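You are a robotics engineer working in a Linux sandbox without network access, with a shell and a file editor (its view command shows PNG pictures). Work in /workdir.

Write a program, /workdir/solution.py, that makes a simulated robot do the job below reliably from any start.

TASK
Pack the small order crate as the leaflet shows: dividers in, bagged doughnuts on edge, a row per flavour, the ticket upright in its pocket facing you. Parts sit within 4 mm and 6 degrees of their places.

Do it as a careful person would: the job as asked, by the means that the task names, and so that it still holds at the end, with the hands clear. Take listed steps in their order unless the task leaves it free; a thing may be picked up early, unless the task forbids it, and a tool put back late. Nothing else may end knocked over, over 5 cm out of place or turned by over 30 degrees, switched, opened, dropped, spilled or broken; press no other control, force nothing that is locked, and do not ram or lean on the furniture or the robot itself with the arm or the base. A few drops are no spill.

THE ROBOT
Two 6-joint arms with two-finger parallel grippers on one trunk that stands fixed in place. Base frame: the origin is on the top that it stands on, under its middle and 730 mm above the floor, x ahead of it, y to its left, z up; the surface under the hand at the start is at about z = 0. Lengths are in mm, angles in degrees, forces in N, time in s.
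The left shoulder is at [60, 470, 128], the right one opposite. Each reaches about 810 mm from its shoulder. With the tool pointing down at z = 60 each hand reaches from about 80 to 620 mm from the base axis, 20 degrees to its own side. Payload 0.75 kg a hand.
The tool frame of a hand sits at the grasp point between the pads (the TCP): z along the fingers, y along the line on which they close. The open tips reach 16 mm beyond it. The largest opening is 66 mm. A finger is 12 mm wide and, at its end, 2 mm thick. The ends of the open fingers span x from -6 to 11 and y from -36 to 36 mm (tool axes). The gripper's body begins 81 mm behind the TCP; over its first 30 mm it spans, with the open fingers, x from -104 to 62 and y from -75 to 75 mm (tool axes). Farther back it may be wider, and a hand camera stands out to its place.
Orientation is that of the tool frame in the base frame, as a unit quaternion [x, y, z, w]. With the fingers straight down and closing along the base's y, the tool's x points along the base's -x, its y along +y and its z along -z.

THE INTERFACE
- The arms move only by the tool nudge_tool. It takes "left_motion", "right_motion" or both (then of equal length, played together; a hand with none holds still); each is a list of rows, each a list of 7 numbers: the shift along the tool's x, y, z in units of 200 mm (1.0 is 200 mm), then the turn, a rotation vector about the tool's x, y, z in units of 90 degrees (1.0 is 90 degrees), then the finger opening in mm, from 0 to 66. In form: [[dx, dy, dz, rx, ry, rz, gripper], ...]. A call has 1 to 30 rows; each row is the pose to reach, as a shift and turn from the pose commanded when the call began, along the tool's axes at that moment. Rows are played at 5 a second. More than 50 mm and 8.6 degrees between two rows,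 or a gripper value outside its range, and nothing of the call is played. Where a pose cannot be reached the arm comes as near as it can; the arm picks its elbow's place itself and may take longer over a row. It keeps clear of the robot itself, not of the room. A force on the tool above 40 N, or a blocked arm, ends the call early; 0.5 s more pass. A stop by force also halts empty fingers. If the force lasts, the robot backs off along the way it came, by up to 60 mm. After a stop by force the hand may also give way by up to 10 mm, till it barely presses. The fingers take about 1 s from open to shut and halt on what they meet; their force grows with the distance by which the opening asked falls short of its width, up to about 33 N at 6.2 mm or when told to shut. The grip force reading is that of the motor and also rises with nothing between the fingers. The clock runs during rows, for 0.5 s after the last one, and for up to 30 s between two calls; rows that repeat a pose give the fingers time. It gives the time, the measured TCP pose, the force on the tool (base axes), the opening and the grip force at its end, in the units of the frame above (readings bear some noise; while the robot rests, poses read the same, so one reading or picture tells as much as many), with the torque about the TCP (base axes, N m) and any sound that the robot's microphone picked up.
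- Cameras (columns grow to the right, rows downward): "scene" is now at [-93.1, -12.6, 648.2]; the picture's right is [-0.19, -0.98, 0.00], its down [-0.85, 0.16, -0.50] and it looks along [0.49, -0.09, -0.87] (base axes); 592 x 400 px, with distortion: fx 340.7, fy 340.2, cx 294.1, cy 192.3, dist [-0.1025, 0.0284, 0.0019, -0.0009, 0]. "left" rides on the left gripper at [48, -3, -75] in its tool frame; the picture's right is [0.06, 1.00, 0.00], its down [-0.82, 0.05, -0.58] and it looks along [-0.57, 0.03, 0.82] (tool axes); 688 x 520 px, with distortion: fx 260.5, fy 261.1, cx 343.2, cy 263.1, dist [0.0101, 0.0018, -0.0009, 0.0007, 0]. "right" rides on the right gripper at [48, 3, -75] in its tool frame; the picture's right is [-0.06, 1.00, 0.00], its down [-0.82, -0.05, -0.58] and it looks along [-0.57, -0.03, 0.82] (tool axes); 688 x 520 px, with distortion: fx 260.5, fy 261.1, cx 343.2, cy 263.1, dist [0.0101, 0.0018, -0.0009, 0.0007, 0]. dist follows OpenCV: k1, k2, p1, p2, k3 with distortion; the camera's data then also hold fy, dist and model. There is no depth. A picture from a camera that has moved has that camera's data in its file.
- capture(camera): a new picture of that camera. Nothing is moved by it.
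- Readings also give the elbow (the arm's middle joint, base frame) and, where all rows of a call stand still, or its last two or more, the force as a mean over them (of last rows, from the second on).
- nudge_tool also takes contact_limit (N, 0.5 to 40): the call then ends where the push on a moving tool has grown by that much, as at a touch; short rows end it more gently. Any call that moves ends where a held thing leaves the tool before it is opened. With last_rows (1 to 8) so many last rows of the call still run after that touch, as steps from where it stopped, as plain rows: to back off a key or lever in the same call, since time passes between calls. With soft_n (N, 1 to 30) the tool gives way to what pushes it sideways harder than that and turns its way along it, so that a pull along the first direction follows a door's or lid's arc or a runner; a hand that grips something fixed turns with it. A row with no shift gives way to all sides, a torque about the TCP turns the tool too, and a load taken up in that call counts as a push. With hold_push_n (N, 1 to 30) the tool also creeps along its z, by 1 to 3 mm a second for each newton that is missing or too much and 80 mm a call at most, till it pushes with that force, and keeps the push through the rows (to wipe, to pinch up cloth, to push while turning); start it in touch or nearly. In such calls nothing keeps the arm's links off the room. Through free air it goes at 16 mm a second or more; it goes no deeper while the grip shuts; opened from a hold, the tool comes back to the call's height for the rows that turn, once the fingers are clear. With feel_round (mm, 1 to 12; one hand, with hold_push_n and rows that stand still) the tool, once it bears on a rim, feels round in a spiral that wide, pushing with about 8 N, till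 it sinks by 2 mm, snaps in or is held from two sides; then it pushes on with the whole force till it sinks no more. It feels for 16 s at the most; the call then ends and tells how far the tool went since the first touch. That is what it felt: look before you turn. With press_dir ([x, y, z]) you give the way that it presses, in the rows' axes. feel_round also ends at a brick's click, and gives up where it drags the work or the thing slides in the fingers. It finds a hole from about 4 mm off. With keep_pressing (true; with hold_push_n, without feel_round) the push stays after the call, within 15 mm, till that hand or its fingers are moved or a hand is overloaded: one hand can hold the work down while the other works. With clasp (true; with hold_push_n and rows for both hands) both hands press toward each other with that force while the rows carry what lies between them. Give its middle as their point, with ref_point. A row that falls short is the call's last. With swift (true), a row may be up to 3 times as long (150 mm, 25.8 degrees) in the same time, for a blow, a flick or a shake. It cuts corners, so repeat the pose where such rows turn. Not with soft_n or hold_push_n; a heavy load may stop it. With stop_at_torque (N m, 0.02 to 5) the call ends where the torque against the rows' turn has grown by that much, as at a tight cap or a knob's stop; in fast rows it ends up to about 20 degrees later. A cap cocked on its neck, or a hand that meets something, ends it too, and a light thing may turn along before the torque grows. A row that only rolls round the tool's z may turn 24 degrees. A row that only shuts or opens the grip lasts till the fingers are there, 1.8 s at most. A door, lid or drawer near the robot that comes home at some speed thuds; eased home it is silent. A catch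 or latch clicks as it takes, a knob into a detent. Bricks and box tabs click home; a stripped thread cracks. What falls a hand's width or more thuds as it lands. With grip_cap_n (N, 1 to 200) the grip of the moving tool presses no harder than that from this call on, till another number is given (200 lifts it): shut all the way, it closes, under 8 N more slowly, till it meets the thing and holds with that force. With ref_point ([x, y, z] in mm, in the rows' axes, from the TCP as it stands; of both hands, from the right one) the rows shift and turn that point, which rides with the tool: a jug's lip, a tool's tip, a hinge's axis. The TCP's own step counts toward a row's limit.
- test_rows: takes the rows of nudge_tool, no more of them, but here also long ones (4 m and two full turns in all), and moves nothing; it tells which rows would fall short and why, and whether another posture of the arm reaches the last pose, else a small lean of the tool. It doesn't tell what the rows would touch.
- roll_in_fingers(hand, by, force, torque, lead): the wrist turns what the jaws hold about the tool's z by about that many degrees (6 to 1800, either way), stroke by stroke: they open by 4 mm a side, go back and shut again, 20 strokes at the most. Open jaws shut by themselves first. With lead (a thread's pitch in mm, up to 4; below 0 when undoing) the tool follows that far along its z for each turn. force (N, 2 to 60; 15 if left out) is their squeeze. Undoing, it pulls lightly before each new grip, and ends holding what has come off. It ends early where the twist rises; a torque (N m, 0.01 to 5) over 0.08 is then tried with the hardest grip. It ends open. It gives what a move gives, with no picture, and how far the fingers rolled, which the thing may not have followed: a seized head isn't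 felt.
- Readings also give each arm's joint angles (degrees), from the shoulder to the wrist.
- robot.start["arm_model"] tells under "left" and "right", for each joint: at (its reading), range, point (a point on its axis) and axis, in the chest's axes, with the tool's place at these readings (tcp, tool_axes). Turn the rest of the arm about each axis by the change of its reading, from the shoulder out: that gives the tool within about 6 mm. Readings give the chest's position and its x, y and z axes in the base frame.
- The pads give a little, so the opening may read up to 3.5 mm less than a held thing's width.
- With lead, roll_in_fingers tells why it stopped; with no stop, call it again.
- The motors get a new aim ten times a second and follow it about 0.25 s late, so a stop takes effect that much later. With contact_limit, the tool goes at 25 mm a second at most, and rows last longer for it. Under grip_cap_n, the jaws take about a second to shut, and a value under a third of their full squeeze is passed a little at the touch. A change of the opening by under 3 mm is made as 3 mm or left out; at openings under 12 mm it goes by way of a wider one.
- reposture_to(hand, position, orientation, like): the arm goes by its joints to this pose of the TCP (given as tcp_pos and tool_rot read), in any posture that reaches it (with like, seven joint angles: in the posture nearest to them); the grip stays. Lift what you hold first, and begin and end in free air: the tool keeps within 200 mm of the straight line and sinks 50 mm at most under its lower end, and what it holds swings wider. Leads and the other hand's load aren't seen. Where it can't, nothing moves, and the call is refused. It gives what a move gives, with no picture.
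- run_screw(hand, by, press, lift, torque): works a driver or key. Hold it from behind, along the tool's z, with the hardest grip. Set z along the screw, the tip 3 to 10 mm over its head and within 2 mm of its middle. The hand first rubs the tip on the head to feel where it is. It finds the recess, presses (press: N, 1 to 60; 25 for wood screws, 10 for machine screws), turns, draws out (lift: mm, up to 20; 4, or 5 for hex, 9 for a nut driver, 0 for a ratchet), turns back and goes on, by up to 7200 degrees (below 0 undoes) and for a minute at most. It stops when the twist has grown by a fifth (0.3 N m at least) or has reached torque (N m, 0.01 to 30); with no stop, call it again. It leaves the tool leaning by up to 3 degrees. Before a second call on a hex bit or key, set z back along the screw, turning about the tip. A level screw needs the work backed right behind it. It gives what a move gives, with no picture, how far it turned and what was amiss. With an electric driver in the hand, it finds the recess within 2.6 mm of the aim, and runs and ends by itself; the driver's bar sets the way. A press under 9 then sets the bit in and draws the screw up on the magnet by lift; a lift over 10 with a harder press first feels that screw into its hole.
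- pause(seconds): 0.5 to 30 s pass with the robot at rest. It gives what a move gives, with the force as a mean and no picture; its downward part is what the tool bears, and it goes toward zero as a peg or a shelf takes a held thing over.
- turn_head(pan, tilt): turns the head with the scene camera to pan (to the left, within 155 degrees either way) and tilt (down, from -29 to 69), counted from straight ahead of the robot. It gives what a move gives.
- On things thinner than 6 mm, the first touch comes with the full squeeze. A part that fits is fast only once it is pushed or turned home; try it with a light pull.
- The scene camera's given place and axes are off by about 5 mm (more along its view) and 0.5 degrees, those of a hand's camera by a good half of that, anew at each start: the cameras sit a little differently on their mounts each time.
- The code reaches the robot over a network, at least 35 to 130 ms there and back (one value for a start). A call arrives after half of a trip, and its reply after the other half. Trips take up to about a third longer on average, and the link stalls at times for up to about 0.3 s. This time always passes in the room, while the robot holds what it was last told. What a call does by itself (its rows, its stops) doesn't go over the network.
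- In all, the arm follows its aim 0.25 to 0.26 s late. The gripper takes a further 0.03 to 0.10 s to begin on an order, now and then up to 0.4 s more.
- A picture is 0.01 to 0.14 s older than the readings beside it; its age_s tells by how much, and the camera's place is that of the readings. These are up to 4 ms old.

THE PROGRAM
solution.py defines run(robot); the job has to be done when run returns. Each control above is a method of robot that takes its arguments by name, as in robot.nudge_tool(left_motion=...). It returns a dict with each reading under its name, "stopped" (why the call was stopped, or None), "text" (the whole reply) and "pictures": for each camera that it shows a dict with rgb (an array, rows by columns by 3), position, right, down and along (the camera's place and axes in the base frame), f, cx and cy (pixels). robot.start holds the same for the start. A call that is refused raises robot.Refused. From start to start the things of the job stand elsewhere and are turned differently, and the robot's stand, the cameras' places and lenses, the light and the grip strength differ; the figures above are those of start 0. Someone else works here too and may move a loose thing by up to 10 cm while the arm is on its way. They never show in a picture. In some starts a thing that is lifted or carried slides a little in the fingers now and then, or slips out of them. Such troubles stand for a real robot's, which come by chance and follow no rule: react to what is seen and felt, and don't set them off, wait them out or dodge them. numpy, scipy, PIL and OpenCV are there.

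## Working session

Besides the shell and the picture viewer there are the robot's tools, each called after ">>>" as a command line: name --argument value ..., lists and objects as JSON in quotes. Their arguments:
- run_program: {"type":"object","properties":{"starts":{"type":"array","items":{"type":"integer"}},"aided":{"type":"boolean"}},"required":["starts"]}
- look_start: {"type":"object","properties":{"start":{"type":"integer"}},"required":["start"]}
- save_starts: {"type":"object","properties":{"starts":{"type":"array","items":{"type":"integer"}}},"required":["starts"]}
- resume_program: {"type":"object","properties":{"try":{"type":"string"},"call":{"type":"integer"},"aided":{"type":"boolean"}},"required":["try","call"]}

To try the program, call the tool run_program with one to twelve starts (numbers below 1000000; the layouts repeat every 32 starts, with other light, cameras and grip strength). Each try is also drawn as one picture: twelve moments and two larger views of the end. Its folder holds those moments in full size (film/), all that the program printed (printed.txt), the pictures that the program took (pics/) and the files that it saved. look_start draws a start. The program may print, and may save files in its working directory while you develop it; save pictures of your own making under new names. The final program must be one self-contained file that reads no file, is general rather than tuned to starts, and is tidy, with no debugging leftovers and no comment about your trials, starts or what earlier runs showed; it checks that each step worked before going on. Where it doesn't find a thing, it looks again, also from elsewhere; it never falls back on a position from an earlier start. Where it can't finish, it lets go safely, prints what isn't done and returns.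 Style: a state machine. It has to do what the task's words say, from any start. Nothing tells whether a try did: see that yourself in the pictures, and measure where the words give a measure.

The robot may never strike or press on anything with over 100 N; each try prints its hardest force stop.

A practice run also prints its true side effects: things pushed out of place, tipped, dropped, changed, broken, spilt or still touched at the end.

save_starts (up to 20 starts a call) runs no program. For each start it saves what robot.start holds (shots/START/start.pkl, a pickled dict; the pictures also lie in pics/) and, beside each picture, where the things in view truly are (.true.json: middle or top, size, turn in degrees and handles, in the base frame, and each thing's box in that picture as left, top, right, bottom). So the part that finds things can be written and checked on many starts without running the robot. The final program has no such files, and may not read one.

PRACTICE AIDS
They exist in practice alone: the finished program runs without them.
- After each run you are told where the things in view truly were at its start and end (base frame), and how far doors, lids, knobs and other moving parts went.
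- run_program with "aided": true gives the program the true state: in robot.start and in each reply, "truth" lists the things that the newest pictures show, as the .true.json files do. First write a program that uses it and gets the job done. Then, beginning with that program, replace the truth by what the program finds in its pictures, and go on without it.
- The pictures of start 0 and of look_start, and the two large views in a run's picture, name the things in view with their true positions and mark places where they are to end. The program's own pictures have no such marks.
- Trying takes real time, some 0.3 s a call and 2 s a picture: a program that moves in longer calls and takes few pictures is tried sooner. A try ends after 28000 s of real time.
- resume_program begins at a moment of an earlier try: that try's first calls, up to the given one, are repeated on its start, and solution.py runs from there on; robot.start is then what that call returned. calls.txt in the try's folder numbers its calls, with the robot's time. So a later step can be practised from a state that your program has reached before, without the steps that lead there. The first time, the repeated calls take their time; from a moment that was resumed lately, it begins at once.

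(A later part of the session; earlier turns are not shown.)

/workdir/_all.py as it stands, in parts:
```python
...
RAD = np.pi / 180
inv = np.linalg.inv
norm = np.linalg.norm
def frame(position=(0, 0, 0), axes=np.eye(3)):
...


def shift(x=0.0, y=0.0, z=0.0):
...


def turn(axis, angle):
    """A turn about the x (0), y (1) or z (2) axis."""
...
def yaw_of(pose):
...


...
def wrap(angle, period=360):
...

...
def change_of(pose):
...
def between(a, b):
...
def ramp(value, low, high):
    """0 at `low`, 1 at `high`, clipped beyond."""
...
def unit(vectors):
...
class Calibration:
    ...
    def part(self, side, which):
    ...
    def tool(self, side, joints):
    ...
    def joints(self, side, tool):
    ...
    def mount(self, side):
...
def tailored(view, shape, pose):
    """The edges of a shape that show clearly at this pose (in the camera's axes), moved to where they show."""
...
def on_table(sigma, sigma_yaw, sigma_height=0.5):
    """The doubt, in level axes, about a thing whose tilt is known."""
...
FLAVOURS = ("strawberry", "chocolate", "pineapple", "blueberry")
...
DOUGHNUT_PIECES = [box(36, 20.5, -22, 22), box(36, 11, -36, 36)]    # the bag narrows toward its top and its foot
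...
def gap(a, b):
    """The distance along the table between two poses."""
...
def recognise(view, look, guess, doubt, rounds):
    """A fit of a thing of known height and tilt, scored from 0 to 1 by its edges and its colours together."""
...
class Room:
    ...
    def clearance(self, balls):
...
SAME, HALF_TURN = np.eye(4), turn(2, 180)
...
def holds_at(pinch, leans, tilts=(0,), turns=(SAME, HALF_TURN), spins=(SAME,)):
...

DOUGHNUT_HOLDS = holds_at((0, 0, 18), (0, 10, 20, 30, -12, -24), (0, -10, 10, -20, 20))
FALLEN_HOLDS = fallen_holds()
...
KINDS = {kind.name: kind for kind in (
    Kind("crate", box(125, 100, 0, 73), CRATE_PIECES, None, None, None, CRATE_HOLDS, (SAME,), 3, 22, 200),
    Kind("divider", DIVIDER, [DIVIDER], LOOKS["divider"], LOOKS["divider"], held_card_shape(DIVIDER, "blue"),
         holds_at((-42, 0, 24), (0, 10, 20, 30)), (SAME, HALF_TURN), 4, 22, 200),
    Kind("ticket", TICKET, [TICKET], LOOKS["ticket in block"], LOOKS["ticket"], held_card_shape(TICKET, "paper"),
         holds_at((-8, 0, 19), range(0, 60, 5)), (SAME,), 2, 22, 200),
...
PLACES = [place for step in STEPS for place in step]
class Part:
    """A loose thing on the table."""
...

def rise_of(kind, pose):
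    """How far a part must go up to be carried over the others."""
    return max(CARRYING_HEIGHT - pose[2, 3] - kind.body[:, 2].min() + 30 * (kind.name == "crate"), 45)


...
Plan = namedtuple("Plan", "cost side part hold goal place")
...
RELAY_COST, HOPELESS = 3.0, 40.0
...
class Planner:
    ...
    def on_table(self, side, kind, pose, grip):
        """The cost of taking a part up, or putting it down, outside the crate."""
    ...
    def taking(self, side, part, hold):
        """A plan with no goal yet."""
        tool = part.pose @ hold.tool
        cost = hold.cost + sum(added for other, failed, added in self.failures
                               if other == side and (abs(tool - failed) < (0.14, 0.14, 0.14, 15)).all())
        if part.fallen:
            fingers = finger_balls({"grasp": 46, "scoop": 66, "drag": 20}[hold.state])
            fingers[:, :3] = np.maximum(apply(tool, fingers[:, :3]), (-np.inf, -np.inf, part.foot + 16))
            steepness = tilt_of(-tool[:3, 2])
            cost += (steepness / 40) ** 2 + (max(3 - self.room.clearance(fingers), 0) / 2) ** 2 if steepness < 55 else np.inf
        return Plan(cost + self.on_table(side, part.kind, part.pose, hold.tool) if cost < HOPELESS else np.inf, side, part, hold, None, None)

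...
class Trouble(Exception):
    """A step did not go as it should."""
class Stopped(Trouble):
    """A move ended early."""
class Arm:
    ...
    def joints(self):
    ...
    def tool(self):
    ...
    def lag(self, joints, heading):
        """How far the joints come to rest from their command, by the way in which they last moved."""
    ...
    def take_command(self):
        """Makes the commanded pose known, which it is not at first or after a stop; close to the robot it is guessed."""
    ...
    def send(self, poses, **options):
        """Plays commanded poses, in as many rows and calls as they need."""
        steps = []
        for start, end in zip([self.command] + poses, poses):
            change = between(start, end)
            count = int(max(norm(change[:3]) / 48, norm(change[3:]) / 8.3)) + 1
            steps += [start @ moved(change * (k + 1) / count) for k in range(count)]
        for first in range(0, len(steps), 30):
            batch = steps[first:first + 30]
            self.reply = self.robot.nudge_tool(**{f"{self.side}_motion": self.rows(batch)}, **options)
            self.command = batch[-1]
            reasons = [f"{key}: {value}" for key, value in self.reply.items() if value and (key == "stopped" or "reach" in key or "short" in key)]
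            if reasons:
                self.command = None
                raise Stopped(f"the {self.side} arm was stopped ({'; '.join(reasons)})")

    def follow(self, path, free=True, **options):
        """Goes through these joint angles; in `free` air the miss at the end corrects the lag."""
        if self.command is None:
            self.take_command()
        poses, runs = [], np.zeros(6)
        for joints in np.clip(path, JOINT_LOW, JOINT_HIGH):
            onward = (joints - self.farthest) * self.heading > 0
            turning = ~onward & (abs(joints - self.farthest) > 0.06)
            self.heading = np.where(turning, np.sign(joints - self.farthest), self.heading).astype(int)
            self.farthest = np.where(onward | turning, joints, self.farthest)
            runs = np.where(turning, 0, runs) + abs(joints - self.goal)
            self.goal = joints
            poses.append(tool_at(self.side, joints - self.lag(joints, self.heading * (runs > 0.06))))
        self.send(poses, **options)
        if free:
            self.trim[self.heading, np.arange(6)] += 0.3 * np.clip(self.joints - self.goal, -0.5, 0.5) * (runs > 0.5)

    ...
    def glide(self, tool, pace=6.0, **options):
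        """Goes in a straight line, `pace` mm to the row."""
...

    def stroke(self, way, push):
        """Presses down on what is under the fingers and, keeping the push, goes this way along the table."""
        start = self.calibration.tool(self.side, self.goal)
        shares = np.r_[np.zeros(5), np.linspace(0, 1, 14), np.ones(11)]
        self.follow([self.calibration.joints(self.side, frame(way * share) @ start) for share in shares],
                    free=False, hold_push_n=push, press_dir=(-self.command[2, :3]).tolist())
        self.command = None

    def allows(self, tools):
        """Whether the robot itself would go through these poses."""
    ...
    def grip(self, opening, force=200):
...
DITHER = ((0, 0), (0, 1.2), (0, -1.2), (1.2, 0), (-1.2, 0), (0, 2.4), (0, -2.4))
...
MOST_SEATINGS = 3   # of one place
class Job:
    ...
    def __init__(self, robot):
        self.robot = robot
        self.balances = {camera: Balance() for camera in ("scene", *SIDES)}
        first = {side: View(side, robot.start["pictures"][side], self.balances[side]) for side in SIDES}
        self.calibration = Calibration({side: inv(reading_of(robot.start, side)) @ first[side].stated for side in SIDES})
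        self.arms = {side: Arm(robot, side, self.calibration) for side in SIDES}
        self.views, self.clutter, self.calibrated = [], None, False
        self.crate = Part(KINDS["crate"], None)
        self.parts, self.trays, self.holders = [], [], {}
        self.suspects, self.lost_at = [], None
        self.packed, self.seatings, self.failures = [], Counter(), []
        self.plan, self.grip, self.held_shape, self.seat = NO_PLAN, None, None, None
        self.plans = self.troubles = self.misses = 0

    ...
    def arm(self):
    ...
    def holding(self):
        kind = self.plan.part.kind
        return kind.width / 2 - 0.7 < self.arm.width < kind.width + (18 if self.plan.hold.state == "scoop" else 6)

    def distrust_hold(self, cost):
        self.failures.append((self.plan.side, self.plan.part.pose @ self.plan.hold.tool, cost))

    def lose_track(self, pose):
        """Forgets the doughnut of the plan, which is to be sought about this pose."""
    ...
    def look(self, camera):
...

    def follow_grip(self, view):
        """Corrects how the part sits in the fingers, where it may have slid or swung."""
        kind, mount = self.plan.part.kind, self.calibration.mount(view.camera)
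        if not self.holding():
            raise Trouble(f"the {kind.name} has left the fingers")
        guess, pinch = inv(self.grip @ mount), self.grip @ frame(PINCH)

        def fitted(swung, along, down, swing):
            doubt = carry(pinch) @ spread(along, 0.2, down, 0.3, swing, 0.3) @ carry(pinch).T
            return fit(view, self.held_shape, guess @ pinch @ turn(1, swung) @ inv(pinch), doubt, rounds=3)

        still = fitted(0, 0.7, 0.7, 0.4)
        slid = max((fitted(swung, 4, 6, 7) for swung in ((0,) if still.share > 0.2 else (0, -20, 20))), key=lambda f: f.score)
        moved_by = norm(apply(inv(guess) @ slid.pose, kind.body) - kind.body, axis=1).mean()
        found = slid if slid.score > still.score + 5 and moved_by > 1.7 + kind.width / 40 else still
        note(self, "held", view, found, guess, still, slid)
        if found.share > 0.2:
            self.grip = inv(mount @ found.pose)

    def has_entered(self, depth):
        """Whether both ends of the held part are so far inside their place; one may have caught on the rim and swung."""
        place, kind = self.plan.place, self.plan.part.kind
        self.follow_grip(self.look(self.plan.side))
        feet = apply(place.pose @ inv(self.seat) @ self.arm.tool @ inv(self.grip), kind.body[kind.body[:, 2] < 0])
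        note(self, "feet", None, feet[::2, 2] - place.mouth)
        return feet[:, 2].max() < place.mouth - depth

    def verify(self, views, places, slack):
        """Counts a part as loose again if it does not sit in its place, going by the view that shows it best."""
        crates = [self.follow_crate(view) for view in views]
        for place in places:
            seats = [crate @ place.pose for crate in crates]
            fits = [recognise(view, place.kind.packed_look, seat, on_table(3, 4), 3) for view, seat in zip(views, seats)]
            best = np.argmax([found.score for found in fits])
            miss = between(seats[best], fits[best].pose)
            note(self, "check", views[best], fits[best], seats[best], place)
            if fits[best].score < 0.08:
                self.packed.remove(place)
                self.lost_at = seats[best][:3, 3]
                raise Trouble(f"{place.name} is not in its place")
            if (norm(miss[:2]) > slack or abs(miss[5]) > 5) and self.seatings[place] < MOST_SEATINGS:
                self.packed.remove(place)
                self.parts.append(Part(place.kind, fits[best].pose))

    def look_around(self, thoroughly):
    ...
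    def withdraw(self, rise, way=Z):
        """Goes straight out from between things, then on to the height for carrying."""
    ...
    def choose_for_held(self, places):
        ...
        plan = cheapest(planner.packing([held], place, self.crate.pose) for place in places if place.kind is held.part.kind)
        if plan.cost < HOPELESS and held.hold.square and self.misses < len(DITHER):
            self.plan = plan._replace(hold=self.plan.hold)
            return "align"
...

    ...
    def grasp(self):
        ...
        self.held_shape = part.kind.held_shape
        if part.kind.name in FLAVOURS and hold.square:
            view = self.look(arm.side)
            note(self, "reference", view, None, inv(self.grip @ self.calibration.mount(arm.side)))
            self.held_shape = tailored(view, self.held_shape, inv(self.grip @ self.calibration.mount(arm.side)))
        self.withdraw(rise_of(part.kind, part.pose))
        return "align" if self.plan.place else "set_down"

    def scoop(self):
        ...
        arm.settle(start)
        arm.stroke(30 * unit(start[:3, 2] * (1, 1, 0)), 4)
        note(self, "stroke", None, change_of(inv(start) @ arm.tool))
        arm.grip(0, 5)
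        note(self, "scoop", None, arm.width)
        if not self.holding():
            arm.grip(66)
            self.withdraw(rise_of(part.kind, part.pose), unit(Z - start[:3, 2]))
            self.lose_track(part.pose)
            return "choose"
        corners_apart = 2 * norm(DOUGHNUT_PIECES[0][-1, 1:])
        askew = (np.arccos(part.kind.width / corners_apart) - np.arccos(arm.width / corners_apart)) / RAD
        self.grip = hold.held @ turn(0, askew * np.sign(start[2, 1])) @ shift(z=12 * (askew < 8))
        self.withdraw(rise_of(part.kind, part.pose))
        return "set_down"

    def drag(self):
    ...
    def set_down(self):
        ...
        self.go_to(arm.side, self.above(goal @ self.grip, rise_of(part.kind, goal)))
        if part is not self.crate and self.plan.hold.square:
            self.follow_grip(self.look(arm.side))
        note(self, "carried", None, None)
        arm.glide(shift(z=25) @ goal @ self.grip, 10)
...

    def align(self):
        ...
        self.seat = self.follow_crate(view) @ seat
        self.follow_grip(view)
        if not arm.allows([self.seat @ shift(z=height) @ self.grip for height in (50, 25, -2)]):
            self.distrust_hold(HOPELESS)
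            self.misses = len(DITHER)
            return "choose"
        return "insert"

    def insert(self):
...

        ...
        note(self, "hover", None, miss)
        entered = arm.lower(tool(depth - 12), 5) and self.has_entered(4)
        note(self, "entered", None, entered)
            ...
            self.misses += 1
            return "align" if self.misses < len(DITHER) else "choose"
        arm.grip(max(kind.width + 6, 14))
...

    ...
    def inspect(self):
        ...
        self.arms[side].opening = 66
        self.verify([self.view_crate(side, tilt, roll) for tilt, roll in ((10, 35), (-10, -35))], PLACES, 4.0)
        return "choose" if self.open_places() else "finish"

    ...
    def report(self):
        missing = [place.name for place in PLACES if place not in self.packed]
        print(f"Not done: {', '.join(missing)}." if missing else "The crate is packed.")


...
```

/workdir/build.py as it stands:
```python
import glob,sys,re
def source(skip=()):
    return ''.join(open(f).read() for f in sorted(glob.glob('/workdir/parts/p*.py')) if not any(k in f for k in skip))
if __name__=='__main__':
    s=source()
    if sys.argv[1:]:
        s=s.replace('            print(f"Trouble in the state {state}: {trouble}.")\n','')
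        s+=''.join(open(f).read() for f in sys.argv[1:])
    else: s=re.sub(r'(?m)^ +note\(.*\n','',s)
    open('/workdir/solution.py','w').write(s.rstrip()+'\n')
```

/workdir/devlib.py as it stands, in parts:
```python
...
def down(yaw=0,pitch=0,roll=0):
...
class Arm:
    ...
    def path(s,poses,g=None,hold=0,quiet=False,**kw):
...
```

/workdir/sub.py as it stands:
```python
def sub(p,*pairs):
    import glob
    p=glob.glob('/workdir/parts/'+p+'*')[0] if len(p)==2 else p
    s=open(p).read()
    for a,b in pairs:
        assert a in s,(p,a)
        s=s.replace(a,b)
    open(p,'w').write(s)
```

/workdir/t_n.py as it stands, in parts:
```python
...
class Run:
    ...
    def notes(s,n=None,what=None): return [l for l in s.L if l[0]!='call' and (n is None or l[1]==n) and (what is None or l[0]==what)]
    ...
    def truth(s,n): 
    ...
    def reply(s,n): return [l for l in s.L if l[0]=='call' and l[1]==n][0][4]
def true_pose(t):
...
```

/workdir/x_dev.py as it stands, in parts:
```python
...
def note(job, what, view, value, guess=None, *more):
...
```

```bash
cd /workdir && export OMP_NUM_THREADS=1 OPENBLAS_NUM_THREADS=1 && rm -rf parts_v2 && cp -r parts parts_v2 && cat > /tmp/e1.py <<'E'
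import sys; sys.path.insert(0,'/workdir')
from sub import sub
sub('p7',
('''        for first in range(0, len(steps), 30):
            batch = steps[first:first + 30]
            self.reply = self.robot.nudge_tool(**{f"{self.side}_motion": self.rows(batch)}, **options)
            self.command = batch[-1]
            reasons = [f"{key}: {value}" for key, value in self.reply.items() if value and (key == "stopped" or "reach" in key or "short" in key)]
            if reasons:
                self.command = None
                raise Stopped(f"the {self.side} arm was stopped ({'; '.join(reasons)})")

    def follow(self, path, free=True, **options):
        """Goes through these joint angles; in `free` air the miss at the end corrects the lag."""
        if self.command is None:
            self.take_command()
        poses, runs = [], np.zeros(6)
''','''        for first in range(0, len(steps), 30):
            batch = steps[first:first + 30]
            rows, self.command = self.rows(batch), None
            self.play(rows, **options)
            self.command = batch[-1]

    def play(self, rows, **options):
        self.reply = self.robot.nudge_tool(**{f"{self.side}_motion": rows}, **options)
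        reasons = [f"{key}: {value}" for key, value in self.reply.items() if value and (key == "stopped" or "reach" in key or "short" in key)]
        if reasons:
            raise Stopped(f"the {self.side} arm was stopped ({'; '.join(reasons)})")

    def lead(self, path):
        """The commanded poses for these joint angles, and how far each joint runs one way at their end."""
        if self.command is None:
            self.take_command()
        poses, runs = [], np.zeros(6)
'''),
('''        self.send(poses, **options)
        if free:
''','''        return poses, runs

    def follow(self, path, free=True, **options):
        """Goes through these joint angles; in `free` air the miss at the end corrects the lag."""
        poses, runs = self.lead(path)
        self.send(poses, **options)
        if free:
'''),
('''    def stroke(self, way, push):
        """Presses down on what is under the fingers and, keeping the push, goes this way along the table."""
        start = self.calibration.tool(self.side, self.goal)
        shares = np.r_[np.zeros(5), np.linspace(0, 1, 14), np.ones(11)]
        self.follow([self.calibration.joints(self.side, frame(way * share) @ start) for share in shares],
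                    free=False, hold_push_n=push, press_dir=(-self.command[2, :3]).tolist())
        self.command = None
''','''    def stroke(self, way, push, narrowing=0):
        """Presses down on what is under the fingers and goes this way along the table; half way, the fingers narrow."""
        start = self.calibration.tool(self.side, self.goal)
        shares = np.r_[np.zeros(6), np.linspace(0, 0.5, 9), np.linspace(0.5, 1, 9), np.ones(6)]
        poses = self.lead([self.calibration.joints(self.side, frame(way * share) @ start) for share in shares])[0]
        rows = self.rows(poses[:15])
        self.opening -= narrowing
        rows, down, self.command = rows + self.rows(poses[15:]), -self.command[2, :3], None
        with suppress(Stopped):
            self.play(rows, hold_push_n=push, press_dir=down.tolist(), grip_cap_n=6)
'''))
sub('p6',
('holds_at((-42, 0, 24)','holds_at((-47, 0, 24)'),
('''DOUGHNUT_HOLDS = holds_at''','''def scooped(part, hold, width):
    """The tool's pose in a scooped doughnut, which is the more askew the wider the fingers stay."""
    askew = np.interp(width, (41, 55, 58, 64), (0, 35, 35, 47)) * np.sign((part.pose @ hold.tool)[2, 1])
    return hold.held @ turn(0, askew) @ shift(z=12 * (abs(askew) < 8))


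DOUGHNUT_HOLDS = holds_at'''),
('''        return Plan(cost + self.on_table''','''        if hold.state == "scoop" and cost < HOPELESS:
            ahead = part.pose[:3, 3] + 38 * unit(tool[:3, 2] * (1, 1, 0)) + 25 * Z
            cost += 3 * ramp(self.room.clearance(np.r_[ahead, 28][None]), 0, -25)
        return Plan(cost + self.on_table'''),
('''def rise_of(kind, pose):''','''def off_seat(kind, miss, slack):
    """Whether a part that misses its place by so much must be seated anew; a card is in its slots or well beside them."""
    if kind.name in FLAVOURS:
        return norm(miss[:2]) > slack or abs(miss[5]) > 5
    return abs(miss[1]) + abs(miss[5]) * RAD * kind.body[-1, 0] > 6


def rise_of(kind, pose):'''))
sub('p8',
('self.packed, self.seatings, self.failures = [], Counter(), []','self.packed, self.askew, self.seatings, self.failures = [], set(), Counter(), []'),
('(18 if self.plan.hold.state == "scoop" else 6)','(6 if self.plan.hold.square else 25)'),
('''    def distrust_hold(self, cost):''','''    def may_retry(self):
        """Whether to try the place again with the same grip; each miss pushes a doughnut up in the fingers."""
        return self.misses < (3 if self.plan.part.kind.name in FLAVOURS else len(DITHER))

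    def distrust_hold(self, cost):'''),
('''    def follow_grip(self, view):
        """Corrects how the part sits in the fingers, where it may have slid or swung."""''',
'''    def follow_grip(self, view, play=(4, 6, 7)):
        """Corrects how the part sits in the fingers, given its `play` along, down and round; tells whether it shows."""'''),
('fitted(swung, 4, 6, 7)','fitted(swung, *play)'),
('''            self.grip = inv(mount @ found.pose)
''','''            self.grip = inv(mount @ found.pose)
        return found.share > 0.12
'''),
('''        self.follow_grip(self.look(self.plan.side))
        feet =''','''        shows = self.follow_grip(self.look(self.plan.side))
        feet ='''),
('return feet[:, 2].max() < place.mouth - depth','return shows and feet[:, 2].max() < place.mouth - depth'),
('''            if (norm(miss[:2]) > slack or abs(miss[5]) > 5) and self.seatings[place] < MOST_SEATINGS:
                self.packed.remove(place)
                self.parts.append(Part(place.kind, fits[best].pose))
''','''            if not off_seat(place.kind, miss, slack):
                self.askew.discard(place)
            elif self.seatings[place] < MOST_SEATINGS:
                self.packed.remove(place)
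                self.parts.append(Part(place.kind, fits[best].pose))
            else:
                self.askew.add(place)
'''),
('held.hold.square and self.misses < len(DITHER):','held.hold.square and self.may_retry():'),
('''        if part.kind.name in FLAVOURS and hold.square:
            view = self.look(arm.side)
            note(self, "reference", view, None, inv(self.grip @ self.calibration.mount(arm.side)))
            self.held_shape = tailored(view, self.held_shape, inv(self.grip @ self.calibration.mount(arm.side)))
''','''        if part.kind.name in FLAVOURS and hold.square:
            view = self.look(arm.side)
            note(self, "reference", view, None, inv(self.grip @ self.calibration.mount(arm.side)))
            self.held_shape = tailored(view, self.held_shape, inv(self.grip @ self.calibration.mount(arm.side)))
        elif part.kind.name in ("divider", "ticket"):
            self.follow_grip(self.look(arm.side), (6, 0.7, 0.4))
'''),
('''        arm.stroke(30 * unit(start[:3, 2] * (1, 1, 0)), 4)
        note(self, "stroke", None, change_of(inv(start) @ arm.tool))
        arm.grip(0, 5)
        note(self, "scoop", None, arm.width)
        if not self.holding():
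            arm.grip(66)
            self.withdraw(rise_of(part.kind, part.pose), unit(Z - start[:3, 2]))
            self.lose_track(part.pose)
            return "choose"
        corners_apart = 2 * norm(DOUGHNUT_PIECES[0][-1, 1:])
        askew = (np.arccos(part.kind.width / corners_apart) - np.arccos(arm.width / corners_apart)) / RAD
        self.grip = hold.held @ turn(0, askew * np.sign(start[2, 1])) @ shift(z=12 * (askew < 8))
        self.withdraw(rise_of(part.kind, part.pose))
        return "set_down"
''','''        arm.stroke(32 * unit(start[:3, 2] * (1, 1, 0)), 4, 4)
        note(self, "stroke", None, change_of(inv(start) @ arm.tool))
        lifted = shift(z=25) @ arm.tool
        for _ in range(2):
            with suppress(Stopped):    # the doughnut may turn in the fingers, which feels like losing it
                arm.grip(0, 6)
                note(self, "scoop", None, arm.width)
                arm.glide(lifted, 3, free=False)
        if self.holding():
            self.grip = scooped(part, hold, arm.width)
        else:
            arm.grip(66)
            self.lose_track(part.pose)
        self.withdraw(rise_of(part.kind, part.pose) - 25)
        return "choose" if self.grip is None else "set_down"
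'''),
('''        if part is not self.crate and self.plan.hold.square:
            self.follow_grip(self.look(arm.side))
''','''        if not self.holding():
            raise Trouble(f"the {part.kind.name} has left the fingers")
        if self.plan.hold.state == "scoop":
            self.grip = scooped(part, self.plan.hold, arm.width)
        elif part is not self.crate and self.plan.hold.square:
            self.follow_grip(self.look(arm.side))
'''),
('''        self.follow_grip(view)
        if not arm.allows([self.seat @ shift(z=height) @ self.grip for height in (50, 25, -2)]):
            self.distrust_hold(HOPELESS)
            self.misses = len(DITHER)
            return "choose"
''','''        if not self.follow_grip(view) and self.misses:
            self.misses = len(DITHER)
            return "choose"
        if not arm.allows([self.seat @ shift(z=height) @ self.grip for height in (50, 25, -2)]):
            self.distrust_hold(HOPELESS)
            self.misses = len(DITHER)
            return "choose"
'''),
('self.has_entered(4)','self.has_entered(6)'),
('return "align" if self.misses < len(DITHER) else "choose"','return "align" if self.may_retry() else "choose"'),
('PLACES, 4.0)','PLACES, 3.4)'),
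('''        missing = [place.name for place in PLACES if place not in self.packed]''','''        missing = [place.name for place in PLACES if place not in self.packed or place in self.askew]'''),
)
E
python /tmp/e1.py && python build.py x_dev.py && python -c "import solution" && cat t_reg.py 2>/dev/null | head -3
```

```text
(no output)
```

```bash
cd /workdir && export OMP_NUM_THREADS=1 OPENBLAS_NUM_THREADS=1 && cat > t_reg.py <<'E'
from t_n import *
out={}
for d in sorted(glob.glob('runs/03[45]_*')):
    R=Run(d[5:]);k=0
    for l in R.notes(what='part'):
        if l[7] not in('divider','ticket'): continue
        n=l[1];v=R.view(n);kind=KINDS[l[7]]
        first=not any(m[0]=='part' and n-5<m[1]<n for m in R.L)
        f=recognise(v,kind.loose_look,l[6],on_table(*((7,10) if first else (2,3))),3)
        T=[true_pose(t) for t in R.truth(n) if t['name'].endswith(l[7])]
        if not T: continue
        def err(P):
            Q=min(T,key=lambda t:gap(t,P))
            if abs(wrap(yaw_of(Q)-yaw_of(P)))>90: Q=Q@HALF_TURN
            return between(Q,P)[[0,1,5]]
        e0,e1=err(l[5][0]),err(f.pose)
        out.setdefault((l[7],first),[]).append(np.r_[e0,e1,l[5][2],f.score])
        if abs(e0-e1).max()>2 or f.score<.35: print(d[5:],n,l[7],first,e0,e1,'%.2f %.2f'%(l[5][2],f.score))
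for k,v in out.items(): v=np.array(v);print(k,len(v),'rms',np.sqrt((v**2).mean(0)),'min score',v[:,6:].min(0))
E
time python t_reg.py
```

```text
034_start20 160 divider True [0.76 0.57 0.69] [-2.33  0.55  0.66] 0.83 0.80
034_start20 680 ticket True [-0.02 -3.44 -0.62] [-0.04 -3.23 -0.31] 0.37 0.34
034_start21 49 divider True [12.26 -1.43 -0.31] [ 0.01 -1.93  0.07] 0.48 0.47
034_start21 166 divider True [-26.56  40.54  76.11] [-26.54  40.54  76.13] 0.09 0.11
034_start21 176 divider True [  0.59 -40.86 -12.14] [ -8.18 -39.12 -12.61] 0.08 0.12
034_start21 225 divider True [  0.64 -42.21  -2.05] [  0.64 -42.16  -2.07] 0.01 0.01
034_start21 274 divider True [  2.5  -41.46 -12.6 ] [  2.29 -40.93 -11.57] 0.08 0.08
034_start21 323 divider True [  0.83 -42.37  -3.4 ] [  0.84 -42.31  -3.52] 0.01 0.01
034_start22 27 divider True [ 2.41 -0.2  -0.32] [-0.3  -0.21 -0.3 ] 0.68 0.67
034_start22 55 divider True [ 2.58 -0.04 -0.41] [-0.42 -0.03 -0.4 ] 0.74 0.73
034_start22 58 divider False [ 2.98  0.25 -0.45] [ 0.7   0.31 -0.43] 0.73 0.73
035_start11 81 divider True [14.63 -3.06 -1.  ] [-1.38 -2.71 -1.08] 0.72 0.89
('divider', True) 35 rms [ 8.5  15.86 13.23  8.02 15.68 13.22  0.69  0.68] min score [0.01 0.01]
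('divider', False) 30 rms [8.   2.34 0.61 8.04 2.36 0.61 0.81 0.8 ] min score [0.38 0.36]
('ticket', True) 8 rms [2.27 3.64 0.41 2.21 3.59 0.36 0.54 0.52] min score [0.37 0.34]
('ticket', False) 8 rms [2.47 3.92 0.49 2.37 3.9  0.5  0.55 0.54] min score [0.43 0.41]
real	0m49.086s
user	0m48.560s
sys	0m0.242s
```

>>> run_program --starts '[11,21,22,23,28,29,30]' --aided true

```text
start 11: the program ran to its end; ended at 1200 s after 559 calls; force stops 0; side effects: none; picture: runs/039_start11/film.png
truly, at the start (base frame, mm): small order crate middle [335.0, -58.0, 37.0], turned -89.0 degrees; sealed strawberry doughnut middle [116.0, 13.0, 36.0], turned -58.0 degrees; sealed strawberry doughnut middle [478.0, 146.0, 36.0], turned 107.0 degrees; sealed strawberry doughnut middle [171.0, -245.0, 36.0], turned 8.0 degrees; sealed chocolate doughnut middle [201.0, 331.0, 36.0], turned -88.0 degrees; sealed chocolate doughnut middle [138.0, 146.0, 36.0], turned 56.0 degrees; sealed chocolate doughnut middle [336.0, -350.0, 40.0], turned -87.0 degrees; sealed pineapple doughnut middle [558.0, 263.0, 36.0], turned 168.0 degrees; sealed pineapple doughnut middle [331.0, -266.0, 40.0], turned -87.0 degrees; sealed pineapple doughnut middle [132.0, -87.0, 36.0], turned 174.0 degrees; crate divider middle [330.0, -467.0, 46.0], turned -61.0 degrees; crate divider middle [350.0, -502.0, 46.0], turned -61.0 degrees; order ticket middle [342.0, 320.0, 39.0], turned -89.0 degrees; sealed blueberry doughnut middle [328.0, 135.0, 40.0], turned -90.0 degrees; ribbed steel tray middle [328.0, 177.0, 8.0], turned -90.0 degrees; sealed blueberry doughnut middle [450.0, -343.0, 40.0], turned -87.0 degrees
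truly, at the end (base frame, mm): small order crate middle [338.0, -55.0, 37.0], turned -89.0 degrees; sealed strawberry doughnut middle [391.0, 29.0, 40.0], turned 92.0 degrees; sealed strawberry doughnut middle [334.0, 28.0, 40.0], turned 91.0 degrees; sealed strawberry doughnut middle [276.0, 26.0, 40.0], turned 92.0 degrees; sealed chocolate doughnut middle [336.0, -54.0, 40.0], turned 91.0 degrees; sealed chocolate doughnut middle [279.0, -57.0, 40.0], turned -89.0 degrees; sealed chocolate doughnut middle [392.0, -52.0, 40.0], turned 91.0 degrees; sealed pineapple doughnut middle [281.0, -139.0, 40.0], turned 91.0 degrees; sealed pineapple doughnut middle [394.0, -135.0, 40.0], turned 91.0 degrees; sealed pineapple doughnut middle [335.0, -137.0, 40.0], turned 92.0 degrees; crate divider middle [336.0, -96.0, 42.0], turned -89.0 degrees; crate divider middle [334.0, -14.0, 42.0], turned -89.0 degrees; order ticket middle [433.0, -53.0, 79.0], turned -89.0 degrees; sealed blueberry doughnut middle [450.0, -343.0, 40.0], turned -87.0 degrees; divider holder middle [341.0, -486.0, 13.0], turned -61.0 degrees; ribbed steel tray middle [390.0, -305.0, 8.0], turned -87.0 degrees
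[122] TROUBLE grasp: the left arm was stopped (stopped: stopped in row 8 (left hand): the held thing left the tool
[266] TROUBLE grasp: the left arm was stopped (stopped: stopped in row 7 (left hand): the held thing left the tool
[326] TROUBLE grasp: the left arm was stopped (stopped: stopped in row 7 (left hand): the held thing left the tool
[474] TROUBLE grasp: the left arm was stopped (stopped: stopped in row 7 (left hand): the held thing left the tool
The crate is packed.
0.9/0 1.2/0 1.2/1 1.2/0 1.2/1 1.9/0 2.0/0 2.2/0 2.2/0 1.6/1 2.4/0 0.4/0
cpu 217

start 21: the program ran to its end; ended at 1464 s after 547 calls; force stops 0; side effects: none; picture: runs/039_start21/film.png
truly, at the start (base frame, mm): small order crate middle [280.0, -26.0, 37.0], turned -167.0 degrees; sealed strawberry doughnut middle [403.0, 230.0, 36.0], turned 101.0 degrees; sealed strawberry doughnut middle [41.0, 172.0, 36.0], turned 1.0 degrees; sealed strawberry doughnut middle [147.0, -324.0, 36.0], turned -153.0 degrees; sealed chocolate doughnut middle [221.0, 269.0, 40.0], turned -90.0 degrees; sealed chocolate doughnut middle [120.0, 322.0, 36.0], turned -156.0 degrees; sealed chocolate doughnut middle [74.0, -214.0, 36.0], turned -1.0 degrees; sealed pineapple doughnut middle [278.0, 269.0, 40.0], turned -90.0 degrees; sealed pineapple doughnut middle [272.0, -218.0, 40.0], turned -94.0 degrees; sealed pineapple doughnut middle [324.0, -305.0, 40.0], turned -94.0 degrees; crate divider middle [415.0, -430.0, 46.0], turned -125.0 degrees; crate divider middle [392.0, -463.0, 46.0], turned -125.0 degrees; order ticket middle [333.0, 382.0, 39.0], turned -74.0 degrees; sealed blueberry doughnut middle [278.0, 185.0, 40.0], turned -90.0 degrees; leaflet middle [558.0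, -5.0, 133.0], turned -88.0 degrees; ribbed steel tray middle [278.0, 227.0, 8.0], turned -90.0 degrees
truly, at the end (base frame, mm): small order crate middle [251.0, -13.0, 37.0], turned -85.0 degrees; sealed strawberry doughnut middle [403.0, 230.0, 36.0], turned 101.0 degrees; sealed strawberry doughnut middle [41.0, 172.0, 36.0], turned 1.0 degrees; sealed strawberry doughnut middle [147.0, -324.0, 36.0], turned -153.0 degrees; sealed chocolate doughnut middle [221.0, 269.0, 40.0], turned -90.0 degrees; sealed chocolate doughnut middle [120.0, 322.0, 36.0], turned -156.0 degrees; sealed chocolate doughnut middle [74.0, -214.0, 36.0], turned -1.0 degrees; sealed pineapple doughnut middle [278.0, 269.0, 40.0], turned -90.0 degrees; sealed pineapple doughnut middle [272.0, -218.0, 40.0], turned -94.0 degrees; sealed pineapple doughnut middle [324.0, -305.0, 40.0], turned -94.0 degrees; crate divider middle [244.0, 28.0, 42.0], turned 95.0 degrees; crate divider middle [379.0, -508.0, 16.0], turned 49.0 degrees; order ticket middle [333.0, 382.0, 39.0], turned -74.0 degrees; divider holder middle [425.0, -455.0, 13.0], turned -131.0 degrees; sealed blueberry doughnut middle [380.0, -309.0, 40.0], turned -94.0 degrees; ribbed steel tray middle [326.0, -264.0, 8.0], turned -94.0 degrees
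[174] TROUBLE grasp: the divider is not where it was
[184] TROUBLE choose: no divider is in sight
[190] TROUBLE choose: no divider is in sight
[234] TROUBLE choose: no divider is in sight
[314] TROUBLE grasp: the divider is not where it was
[329] TROUBLE grasp: the divider is not where it was
[341] TROUBLE approach: the divider is not where it was
[393] TROUBLE grasp: the divider is not where it was
[444] TROUBLE approach: the divider is not where it was
[496] TROUBLE grasp: the divider is not where it was
[547] TROUBLE approach: the divider is not where it was
^^^^^^^^^^^^^^^^
SystemError: dev limit

0.7/0 83.0/0 178.6/86 224.2/86 188.3/6 227.9/84 265.3/84 289.6/5 138.5/9 123.2/9 133.0/9 389.0/11
cpu 619

start 22: the program ran to its end; ended at 1131 s after 525 calls; force stops 0; side effects: none; picture: runs/039_start22/film.png
truly, at the start (base frame, mm): small order crate middle [354.0, -58.0, 37.0], turned -85.0 degrees; sealed strawberry doughnut middle [144.0, 107.0, 36.0], turned 106.0 degrees; sealed strawberry doughnut middle [198.0, 263.0, 36.0], turned 17.0 degrees; sealed strawberry doughnut middle [300.0, -264.0, 40.0], turned -93.0 degrees; sealed chocolate doughnut middle [154.0, -61.0, 36.0], turned 33.0 degrees; sealed chocolate doughnut middle [462.0, 172.0, 36.0], turned 92.0 degrees; sealed chocolate doughnut middle [252.0, -501.0, 36.0], turned 153.0 degrees; sealed pineapple doughnut middle [258.0, 399.0, 36.0], turned -104.0 degrees; sealed pineapple doughnut middle [467.0, -261.0, 36.0], turned -96.0 degrees; sealed pineapple doughnut middle [296.0, -347.0, 40.0], turned -93.0 degrees; crate divider middle [403.0, -437.0, 46.0], turned -86.0 degrees; crate divider middle [405.0, -477.0, 46.0], turned -86.0 degrees; order ticket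 middle [405.0, 347.0, 39.0], turned -114.0 degrees; sealed blueberry doughnut middle [328.0, 135.0, 40.0], turned -90.0 degrees; sealed blueberry doughnut middle [353.0, -350.0, 40.0], turned -93.0 degrees; ribbed steel tray middle [328.0, 177.0, 8.0], turned -90.0 degrees
truly, at the end (base frame, mm): small order crate middle [353.0, -58.0, 37.0], turned -85.0 degrees; sealed strawberry doughnut middle [342.0, 24.0, 40.0], turned -85.0 degrees; sealed strawberry doughnut middle [399.0, 29.0, 40.0], turned 95.0 degrees; sealed strawberry doughnut middle [286.0, 19.0, 40.0], turned 95.0 degrees; sealed chocolate doughnut middle [349.0, -58.0, 40.0], turned -85.0 degrees; sealed chocolate doughnut middle [293.0, -63.0, 40.0], turned 95.0 degrees; sealed chocolate doughnut middle [407.0, -54.0, 40.0], turned -85.0 degrees; sealed pineapple doughnut middle [301.0, -147.0, 40.0], turned 95.0 degrees; sealed pineapple doughnut middle [358.0, -141.0, 40.0], turned 94.0 degrees; sealed pineapple doughnut middle [415.0, -137.0, 40.0], turned 95.0 degrees; crate divider middle [347.0, -17.0, 42.0], turned -85.0 degrees; crate divider middle [353.0, -100.0, 42.0], turned 95.0 degrees; order ticket middle [448.0, -50.0, 79.0], turned -85.0 degrees; sealed blueberry doughnut middle [353.0, -350.0, 40.0], turned -93.0 degrees; divider holder middle [404.0, -457.0, 13.0], turned -86.0 degrees; plunger knob middle [316.0, 500.0, 15.0], turned -90.0 degrees
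[147] TROUBLE grasp: the left arm was stopped (stopped: stopped in row 9 (left hand): the held thing left the tool
[186] TROUBLE set_down: the left arm was stopped (stopped: stopped in row 1 (left hand): the held thing left the t
[307] TROUBLE grasp: the chocolate is not where it was
The crate is packed.
1.3/0 0.8/0 1.0/0 0.8/0 0.8/0 0.8/0 0.9/0 1.2/0 1.6/0 1.4/1 1.9/0 0.4/0
cpu 162

start 23: the program ran to its end; ended at 926 s after 372 calls; force stops 0; side effects: none; picture: runs/039_start23/film.png
truly, at the start (base frame, mm): small order crate middle [180.0, -279.0, 37.0], turned -17.0 degrees; sealed strawberry doughnut middle [409.0, -247.0, 36.0], turned 42.0 degrees; sealed strawberry doughnut middle [504.0, -53.0, 36.0], turned -76.0 degrees; sealed strawberry doughnut middle [365.0, -479.0, 40.0], turned -85.0 degrees; sealed chocolate doughnut middle [180.0, 141.0, 36.0], turned 109.0 degrees; sealed chocolate doughnut middle [108.0, -84.0, 36.0], turned -33.0 degrees; sealed chocolate doughnut middle [315.0, -567.0, 40.0], turned -85.0 degrees; sealed pineapple doughnut middle [418.0, -168.0, 36.0], turned -173.0 degrees; sealed pineapple doughnut middle [423.0, -354.0, 36.0], turned -162.0 degrees; sealed pineapple doughnut middle [199.0, -515.0, 36.0], turned 56.0 degrees; crate divider middle [237.0, -689.0, 46.0], turned -87.0 degrees; crate divider middle [239.0, -729.0, 46.0], turned -87.0 degrees; order ticket middle [308.0, 183.0, 39.0], turned -81.0 degrees; sealed blueberry doughnut middle [429.0, -558.0, 40.0], turned -85.0 degrees; pump barrel middle [448.0, 380.0, 38.0], turned -90.0 degrees; ribbed steel tray middle [369.0, -521.0, 8.0], turned -85.0 degrees
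truly, at the end (base frame, mm): small order crate middle [263.0, -249.0, 37.0], turned -90.0 degrees; sealed strawberry doughnut middle [316.0, -166.0, 40.0], turned -90.0 degrees; sealed strawberry doughnut middle [573.0, -42.0, 21.0], turned -79.0 degrees; sealed strawberry doughnut middle [201.0, -165.0, 40.0], turned -90.0 degrees; sealed chocolate doughnut middle [180.0, 141.0, 36.0], turned 109.0 degrees; sealed chocolate doughnut middle [108.0, -84.0, 36.0], turned -33.0 degrees; sealed chocolate doughnut middle [315.0, -567.0, 40.0], turned -85.0 degrees; sealed pineapple doughnut middle [418.0, -168.0, 36.0], turned -173.0 degrees; sealed pineapple doughnut middle [423.0, -354.0, 36.0], turned -162.0 degrees; sealed pineapple doughnut middle [199.0, -515.0, 36.0], turned 56.0 degrees; crate divider middle [259.0, -207.0, 42.0], turned 90.0 degrees; crate divider middle [259.0, -290.0, 42.0], turned 90.0 degrees; order ticket middle [308.0, 183.0, 39.0], turned -81.0 degrees; pump barrel middle [448.0, 380.0, 38.0], turned -90.0 degrees; filler base middle [328.0, 565.0, 31.0], turned -90.0 degrees; leaflet middle [617.0, 565.0, 133.0], turned -90.0 degrees
[167] TROUBLE grasp: the strawberry is not where it was
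[183] TROUBLE choose: no arm can make the next move
[190] TROUBLE choose: no arm can make the next move
[234] TROUBLE choose: no arm can make the next move
[280] TROUBLE choose: no arm can make the next move
[326] TROUBLE choose: no arm can make the next move
[372] TROUBLE choose: no arm can make the next move
^^^^^^^^^^^^^^^^
SystemError: dev limit

1.0/0 1.0/0 1.9/0 56.5/0 0.9/0 190.2/57 224.0/57 265.9/57 183.1/34 165.0/72 108.8/72 436.7/9
cpu 369

start 28: the program ran to its end; ended at 843 s after 436 calls; force stops 0; side effects: none; picture: runs/039_start28/film.png
truly, at the start (base frame, mm): small order crate middle [359.0, -281.0, 37.0], turned -89.0 degrees; sealed strawberry doughnut middle [109.0, 98.0, 36.0], turned -39.0 degrees; sealed strawberry doughnut middle [129.0, -22.0, 36.0], turned 117.0 degrees; sealed strawberry doughnut middle [352.0, -480.0, 40.0], turned -85.0 degrees; sealed chocolate doughnut middle [226.0, 226.0, 36.0], turned 147.0 degrees; sealed chocolate doughnut middle [378.0, 131.0, 36.0], turned 7.0 degrees; sealed chocolate doughnut middle [163.0, -593.0, 36.0], turned -61.0 degrees; sealed pineapple doughnut middle [121.0, -211.0, 36.0], turned -97.0 degrees; sealed pineapple doughnut middle [227.0, -762.0, 36.0], turned 151.0 degrees; sealed pineapple doughnut middle [102.0, -335.0, 36.0], turned -16.0 degrees; crate divider middle [328.0, -652.0, 46.0], turned -90.0 degrees; crate divider middle [328.0, -692.0, 46.0], turned -90.0 degrees; order ticket middle [298.0, 132.0, 39.0], turned -90.0 degrees; pump barrel middle [448.0, 380.0, 38.0], turned -90.0 degrees; barrel cap middle [363.0, 380.0, 8.0], turned -90.0 degrees; filler base middle [328.0, 565.0, 31.0], turned -90.0 degrees
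truly, at the end (base frame, mm): small order crate middle [361.0, -284.0, 37.0], turned -90.0 degrees; sealed strawberry doughnut middle [414.0, -202.0, 40.0], turned 90.0 degrees; sealed strawberry doughnut middle [302.0, -201.0, 40.0], turned -91.0 degrees; sealed strawberry doughnut middle [358.0, -203.0, 40.0], turned 90.0 degrees; sealed chocolate doughnut middle [302.0, -283.0, 40.0], turned -90.0 degrees; sealed chocolate doughnut middle [358.0, -285.0, 40.0], turned -91.0 degrees; sealed chocolate doughnut middle [416.0, -286.0, 40.0], turned 90.0 degrees; sealed pineapple doughnut middle [302.0, -368.0, 40.0], turned 90.0 degrees; sealed pineapple doughnut middle [415.0, -367.0, 40.0], turned -90.0 degrees; sealed pineapple doughnut middle [359.0, -366.0, 40.0], turned 90.0 degrees; crate divider middle [358.0, -326.0, 42.0], turned 90.0 degrees; crate divider middle [358.0, -243.0, 42.0], turned -90.0 degrees; order ticket middle [456.0, -285.0, 79.0], turned -89.0 degrees; sealed blueberry doughnut middle [416.0, -558.0, 40.0], turned -85.0 degrees; ribbed steel tray middle [356.0, -522.0, 8.0], turned -85.0 degrees; piston middle [448.0, 300.0, 62.0], turned -90.0 degrees
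The crate is packed.
1.0/0 1.0/0 1.7/1 2.2/0 1.3/0 1.9/0 1.3/1 2.6/0 1.9/0 1.9/0 0.9/0 1.0/1
cpu 101

start 29: the program ran to its end; ended at 852 s after 414 calls; force stops 0; side effects: none; picture: runs/039_start29/film.png
truly, at the start (base frame, mm): small order crate middle [332.0, -70.0, 37.0], turned -90.0 degrees; sealed strawberry doughnut middle [426.0, 145.0, 36.0], turned 122.0 degrees; sealed strawberry doughnut middle [129.0, 338.0, 36.0], turned -157.0 degrees; sealed strawberry doughnut middle [143.0, -259.0, 36.0], turned -30.0 degrees; sealed chocolate doughnut middle [132.0, 15.0, 36.0], turned 30.0 degrees; sealed chocolate doughnut middle [325.0, 138.0, 40.0], turned -83.0 degrees; sealed chocolate doughnut middle [115.0, -69.0, 36.0], turned 16.0 degrees; sealed pineapple doughnut middle [440.0, 348.0, 36.0], turned -138.0 degrees; sealed pineapple doughnut middle [335.0, -282.0, 40.0], turned -93.0 degrees; sealed pineapple doughnut middle [235.0, -270.0, 36.0], turned 110.0 degrees; crate divider middle [359.0, -489.0, 46.0], turned -60.0 degrees; crate divider middle [379.0, -524.0, 46.0], turned -60.0 degrees; order ticket middle [292.0, 346.0, 39.0], turned -96.0 degrees; sealed blueberry doughnut middle [269.0, 131.0, 40.0], turned -83.0 degrees; ribbed steel tray middle [263.0, 172.0, 8.0], turned -83.0 degrees; sealed blueberry doughnut middle [444.0, -372.0, 40.0], turned -93.0 degrees
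truly, at the end (base frame, mm): small order crate middle [332.0, -69.0, 37.0], turned -90.0 degrees; sealed strawberry doughnut middle [330.0, 13.0, 40.0], turned -90.0 degrees; sealed strawberry doughnut middle [386.0, 15.0, 40.0], turned 90.0 degrees; sealed strawberry doughnut middle [272.0, 14.0, 40.0], turned 90.0 degrees; sealed chocolate doughnut middle [387.0, -69.0, 40.0], turned -90.0 degrees; sealed chocolate doughnut middle [272.0, -69.0, 40.0], turned 90.0 degrees; sealed chocolate doughnut middle [329.0, -68.0, 40.0], turned -90.0 degrees; sealed pineapple doughnut middle [270.0, -152.0, 40.0], turned 89.0 degrees; sealed pineapple doughnut middle [330.0, -152.0, 40.0], turned 89.0 degrees; sealed pineapple doughnut middle [386.0, -152.0, 40.0], turned -90.0 degrees; crate divider middle [329.0, -110.0, 42.0], turned -90.0 degrees; crate divider middle [329.0, -27.0, 42.0], turned 90.0 degrees; order ticket middle [426.0, -68.0, 79.0], turned -90.0 degrees; sealed blueberry doughnut middle [444.0, -372.0, 40.0], turned -93.0 degrees; divider holder middle [369.0, -506.0, 13.0], turned -60.0 degrees; ribbed steel tray middle [389.0, -327.0, 8.0], turned -93.0 degrees
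[338] TROUBLE grasp: the pineapple is not where it was
The crate is packed.
1.0/0 1.0/0 0.9/0 1.9/0 1.3/0 0.9/0 1.3/0 1.7/0 1.7/1 1.7/1 0.9/0 1.5/0
cpu 119

start 30: the program ran to its end; ended at 1939 s after 725 calls; force stops 0; side effects: oc chocolate on the floor; picture: runs/039_start30/film.png
truly, at the start (base frame, mm): small order crate middle [293.0, -133.0, 37.0], turned -89.0 degrees; sealed strawberry doughnut middle [96.0, 77.0, 36.0], turned 34.0 degrees; sealed strawberry doughnut middle [149.0, 331.0, 36.0], turned -19.0 degrees; sealed strawberry doughnut middle [423.0, -390.0, 36.0], turned 90.0 degrees; sealed chocolate doughnut middle [406.0, 123.0, 36.0], turned 140.0 degrees; sealed chocolate doughnut middle [98.0, 203.0, 36.0], turned -123.0 degrees; sealed chocolate doughnut middle [202.0, -362.0, 40.0], turned 93.0 degrees; sealed pineapple doughnut middle [278.0, 169.0, 40.0], turned -90.0 degrees; sealed pineapple doughnut middle [107.0, -200.0, 36.0], turned -14.0 degrees; sealed pineapple doughnut middle [261.0, -407.0, 40.0], turned -92.0 degrees; crate divider middle [307.0, -515.0, 46.0], turned -77.0 degrees; crate divider middle [316.0, -554.0, 46.0], turned -77.0 degrees; order ticket middle [256.0, 326.0, 39.0], turned -109.0 degrees; piston middle [398.0, 450.0, 62.0], turned -90.0 degrees; pump barrel middle [398.0, 530.0, 38.0], turned -90.0 degrees; piston holder middle [398.0, 450.0, 11.0], turned -90.0 degrees
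truly, at the end (base frame, mm): small order crate middle [293.0, -135.0, 37.0], turned -88.0 degrees; sealed strawberry doughnut middle [286.0, -52.0, 40.0], turned -89.0 degrees; sealed strawberry doughnut middle [230.0, -53.0, 40.0], turned 91.0 degrees; sealed strawberry doughnut middle [344.0, -51.0, 40.0], turned -89.0 degrees; sealed chocolate doughnut middle [232.0, -136.0, 40.0], turned 92.0 degrees; sealed chocolate doughnut middle [-369.0, -524.0, -709.0], turned -109.0 degrees; sealed chocolate doughnut middle [347.0, -134.0, 40.0], turned -88.0 degrees; sealed pineapple doughnut middle [278.0, 169.0, 40.0], turned -90.0 degrees; sealed pineapple doughnut middle [107.0, -200.0, 36.0], turned -14.0 degrees; sealed pineapple doughnut middle [261.0, -407.0, 40.0], turned -92.0 degrees; crate divider middle [291.0, -176.0, 42.0], turned -88.0 degrees; crate divider middle [289.0, -93.0, 42.0], turned -88.0 degrees; order ticket middle [256.0, 326.0, 39.0], turned -109.0 degrees; filler base middle [278.0, 715.0, 31.0], turned -90.0 degrees; filling nozzle middle [223.0, 530.0, 42.0], turned -90.0 degrees; barrel cap middle [313.0, 530.0, 8.0], turned -90.0 degrees
[173] TROUBLE grasp: the chocolate is not where it was
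[233] TROUBLE align: the left arm was stopped (stopped: stopped in row 7 (left hand): the held thing left the tool
[310] TROUBLE choose: no chocolate is in sight
[356] TROUBLE choose: no chocolate is in sight
[398] TROUBLE choose: no chocolate is in sight
[480] TROUBLE choose: no chocolate is in sight
[562] TROUBLE choose: no chocolate is in sight
[643] TROUBLE choose: no chocolate is in sight
[725] TROUBLE choose: no chocolate is in sight
^^^^^^^^^^^^^^^^
SystemError: dev limit

1.3/0 0.9/0 1.4/1 0.9/1 1.2/1 1.4/0 57.5/0 1.2/0 130.0/74 186.3/74 210.4/4 478.0/21
cpu 466
```

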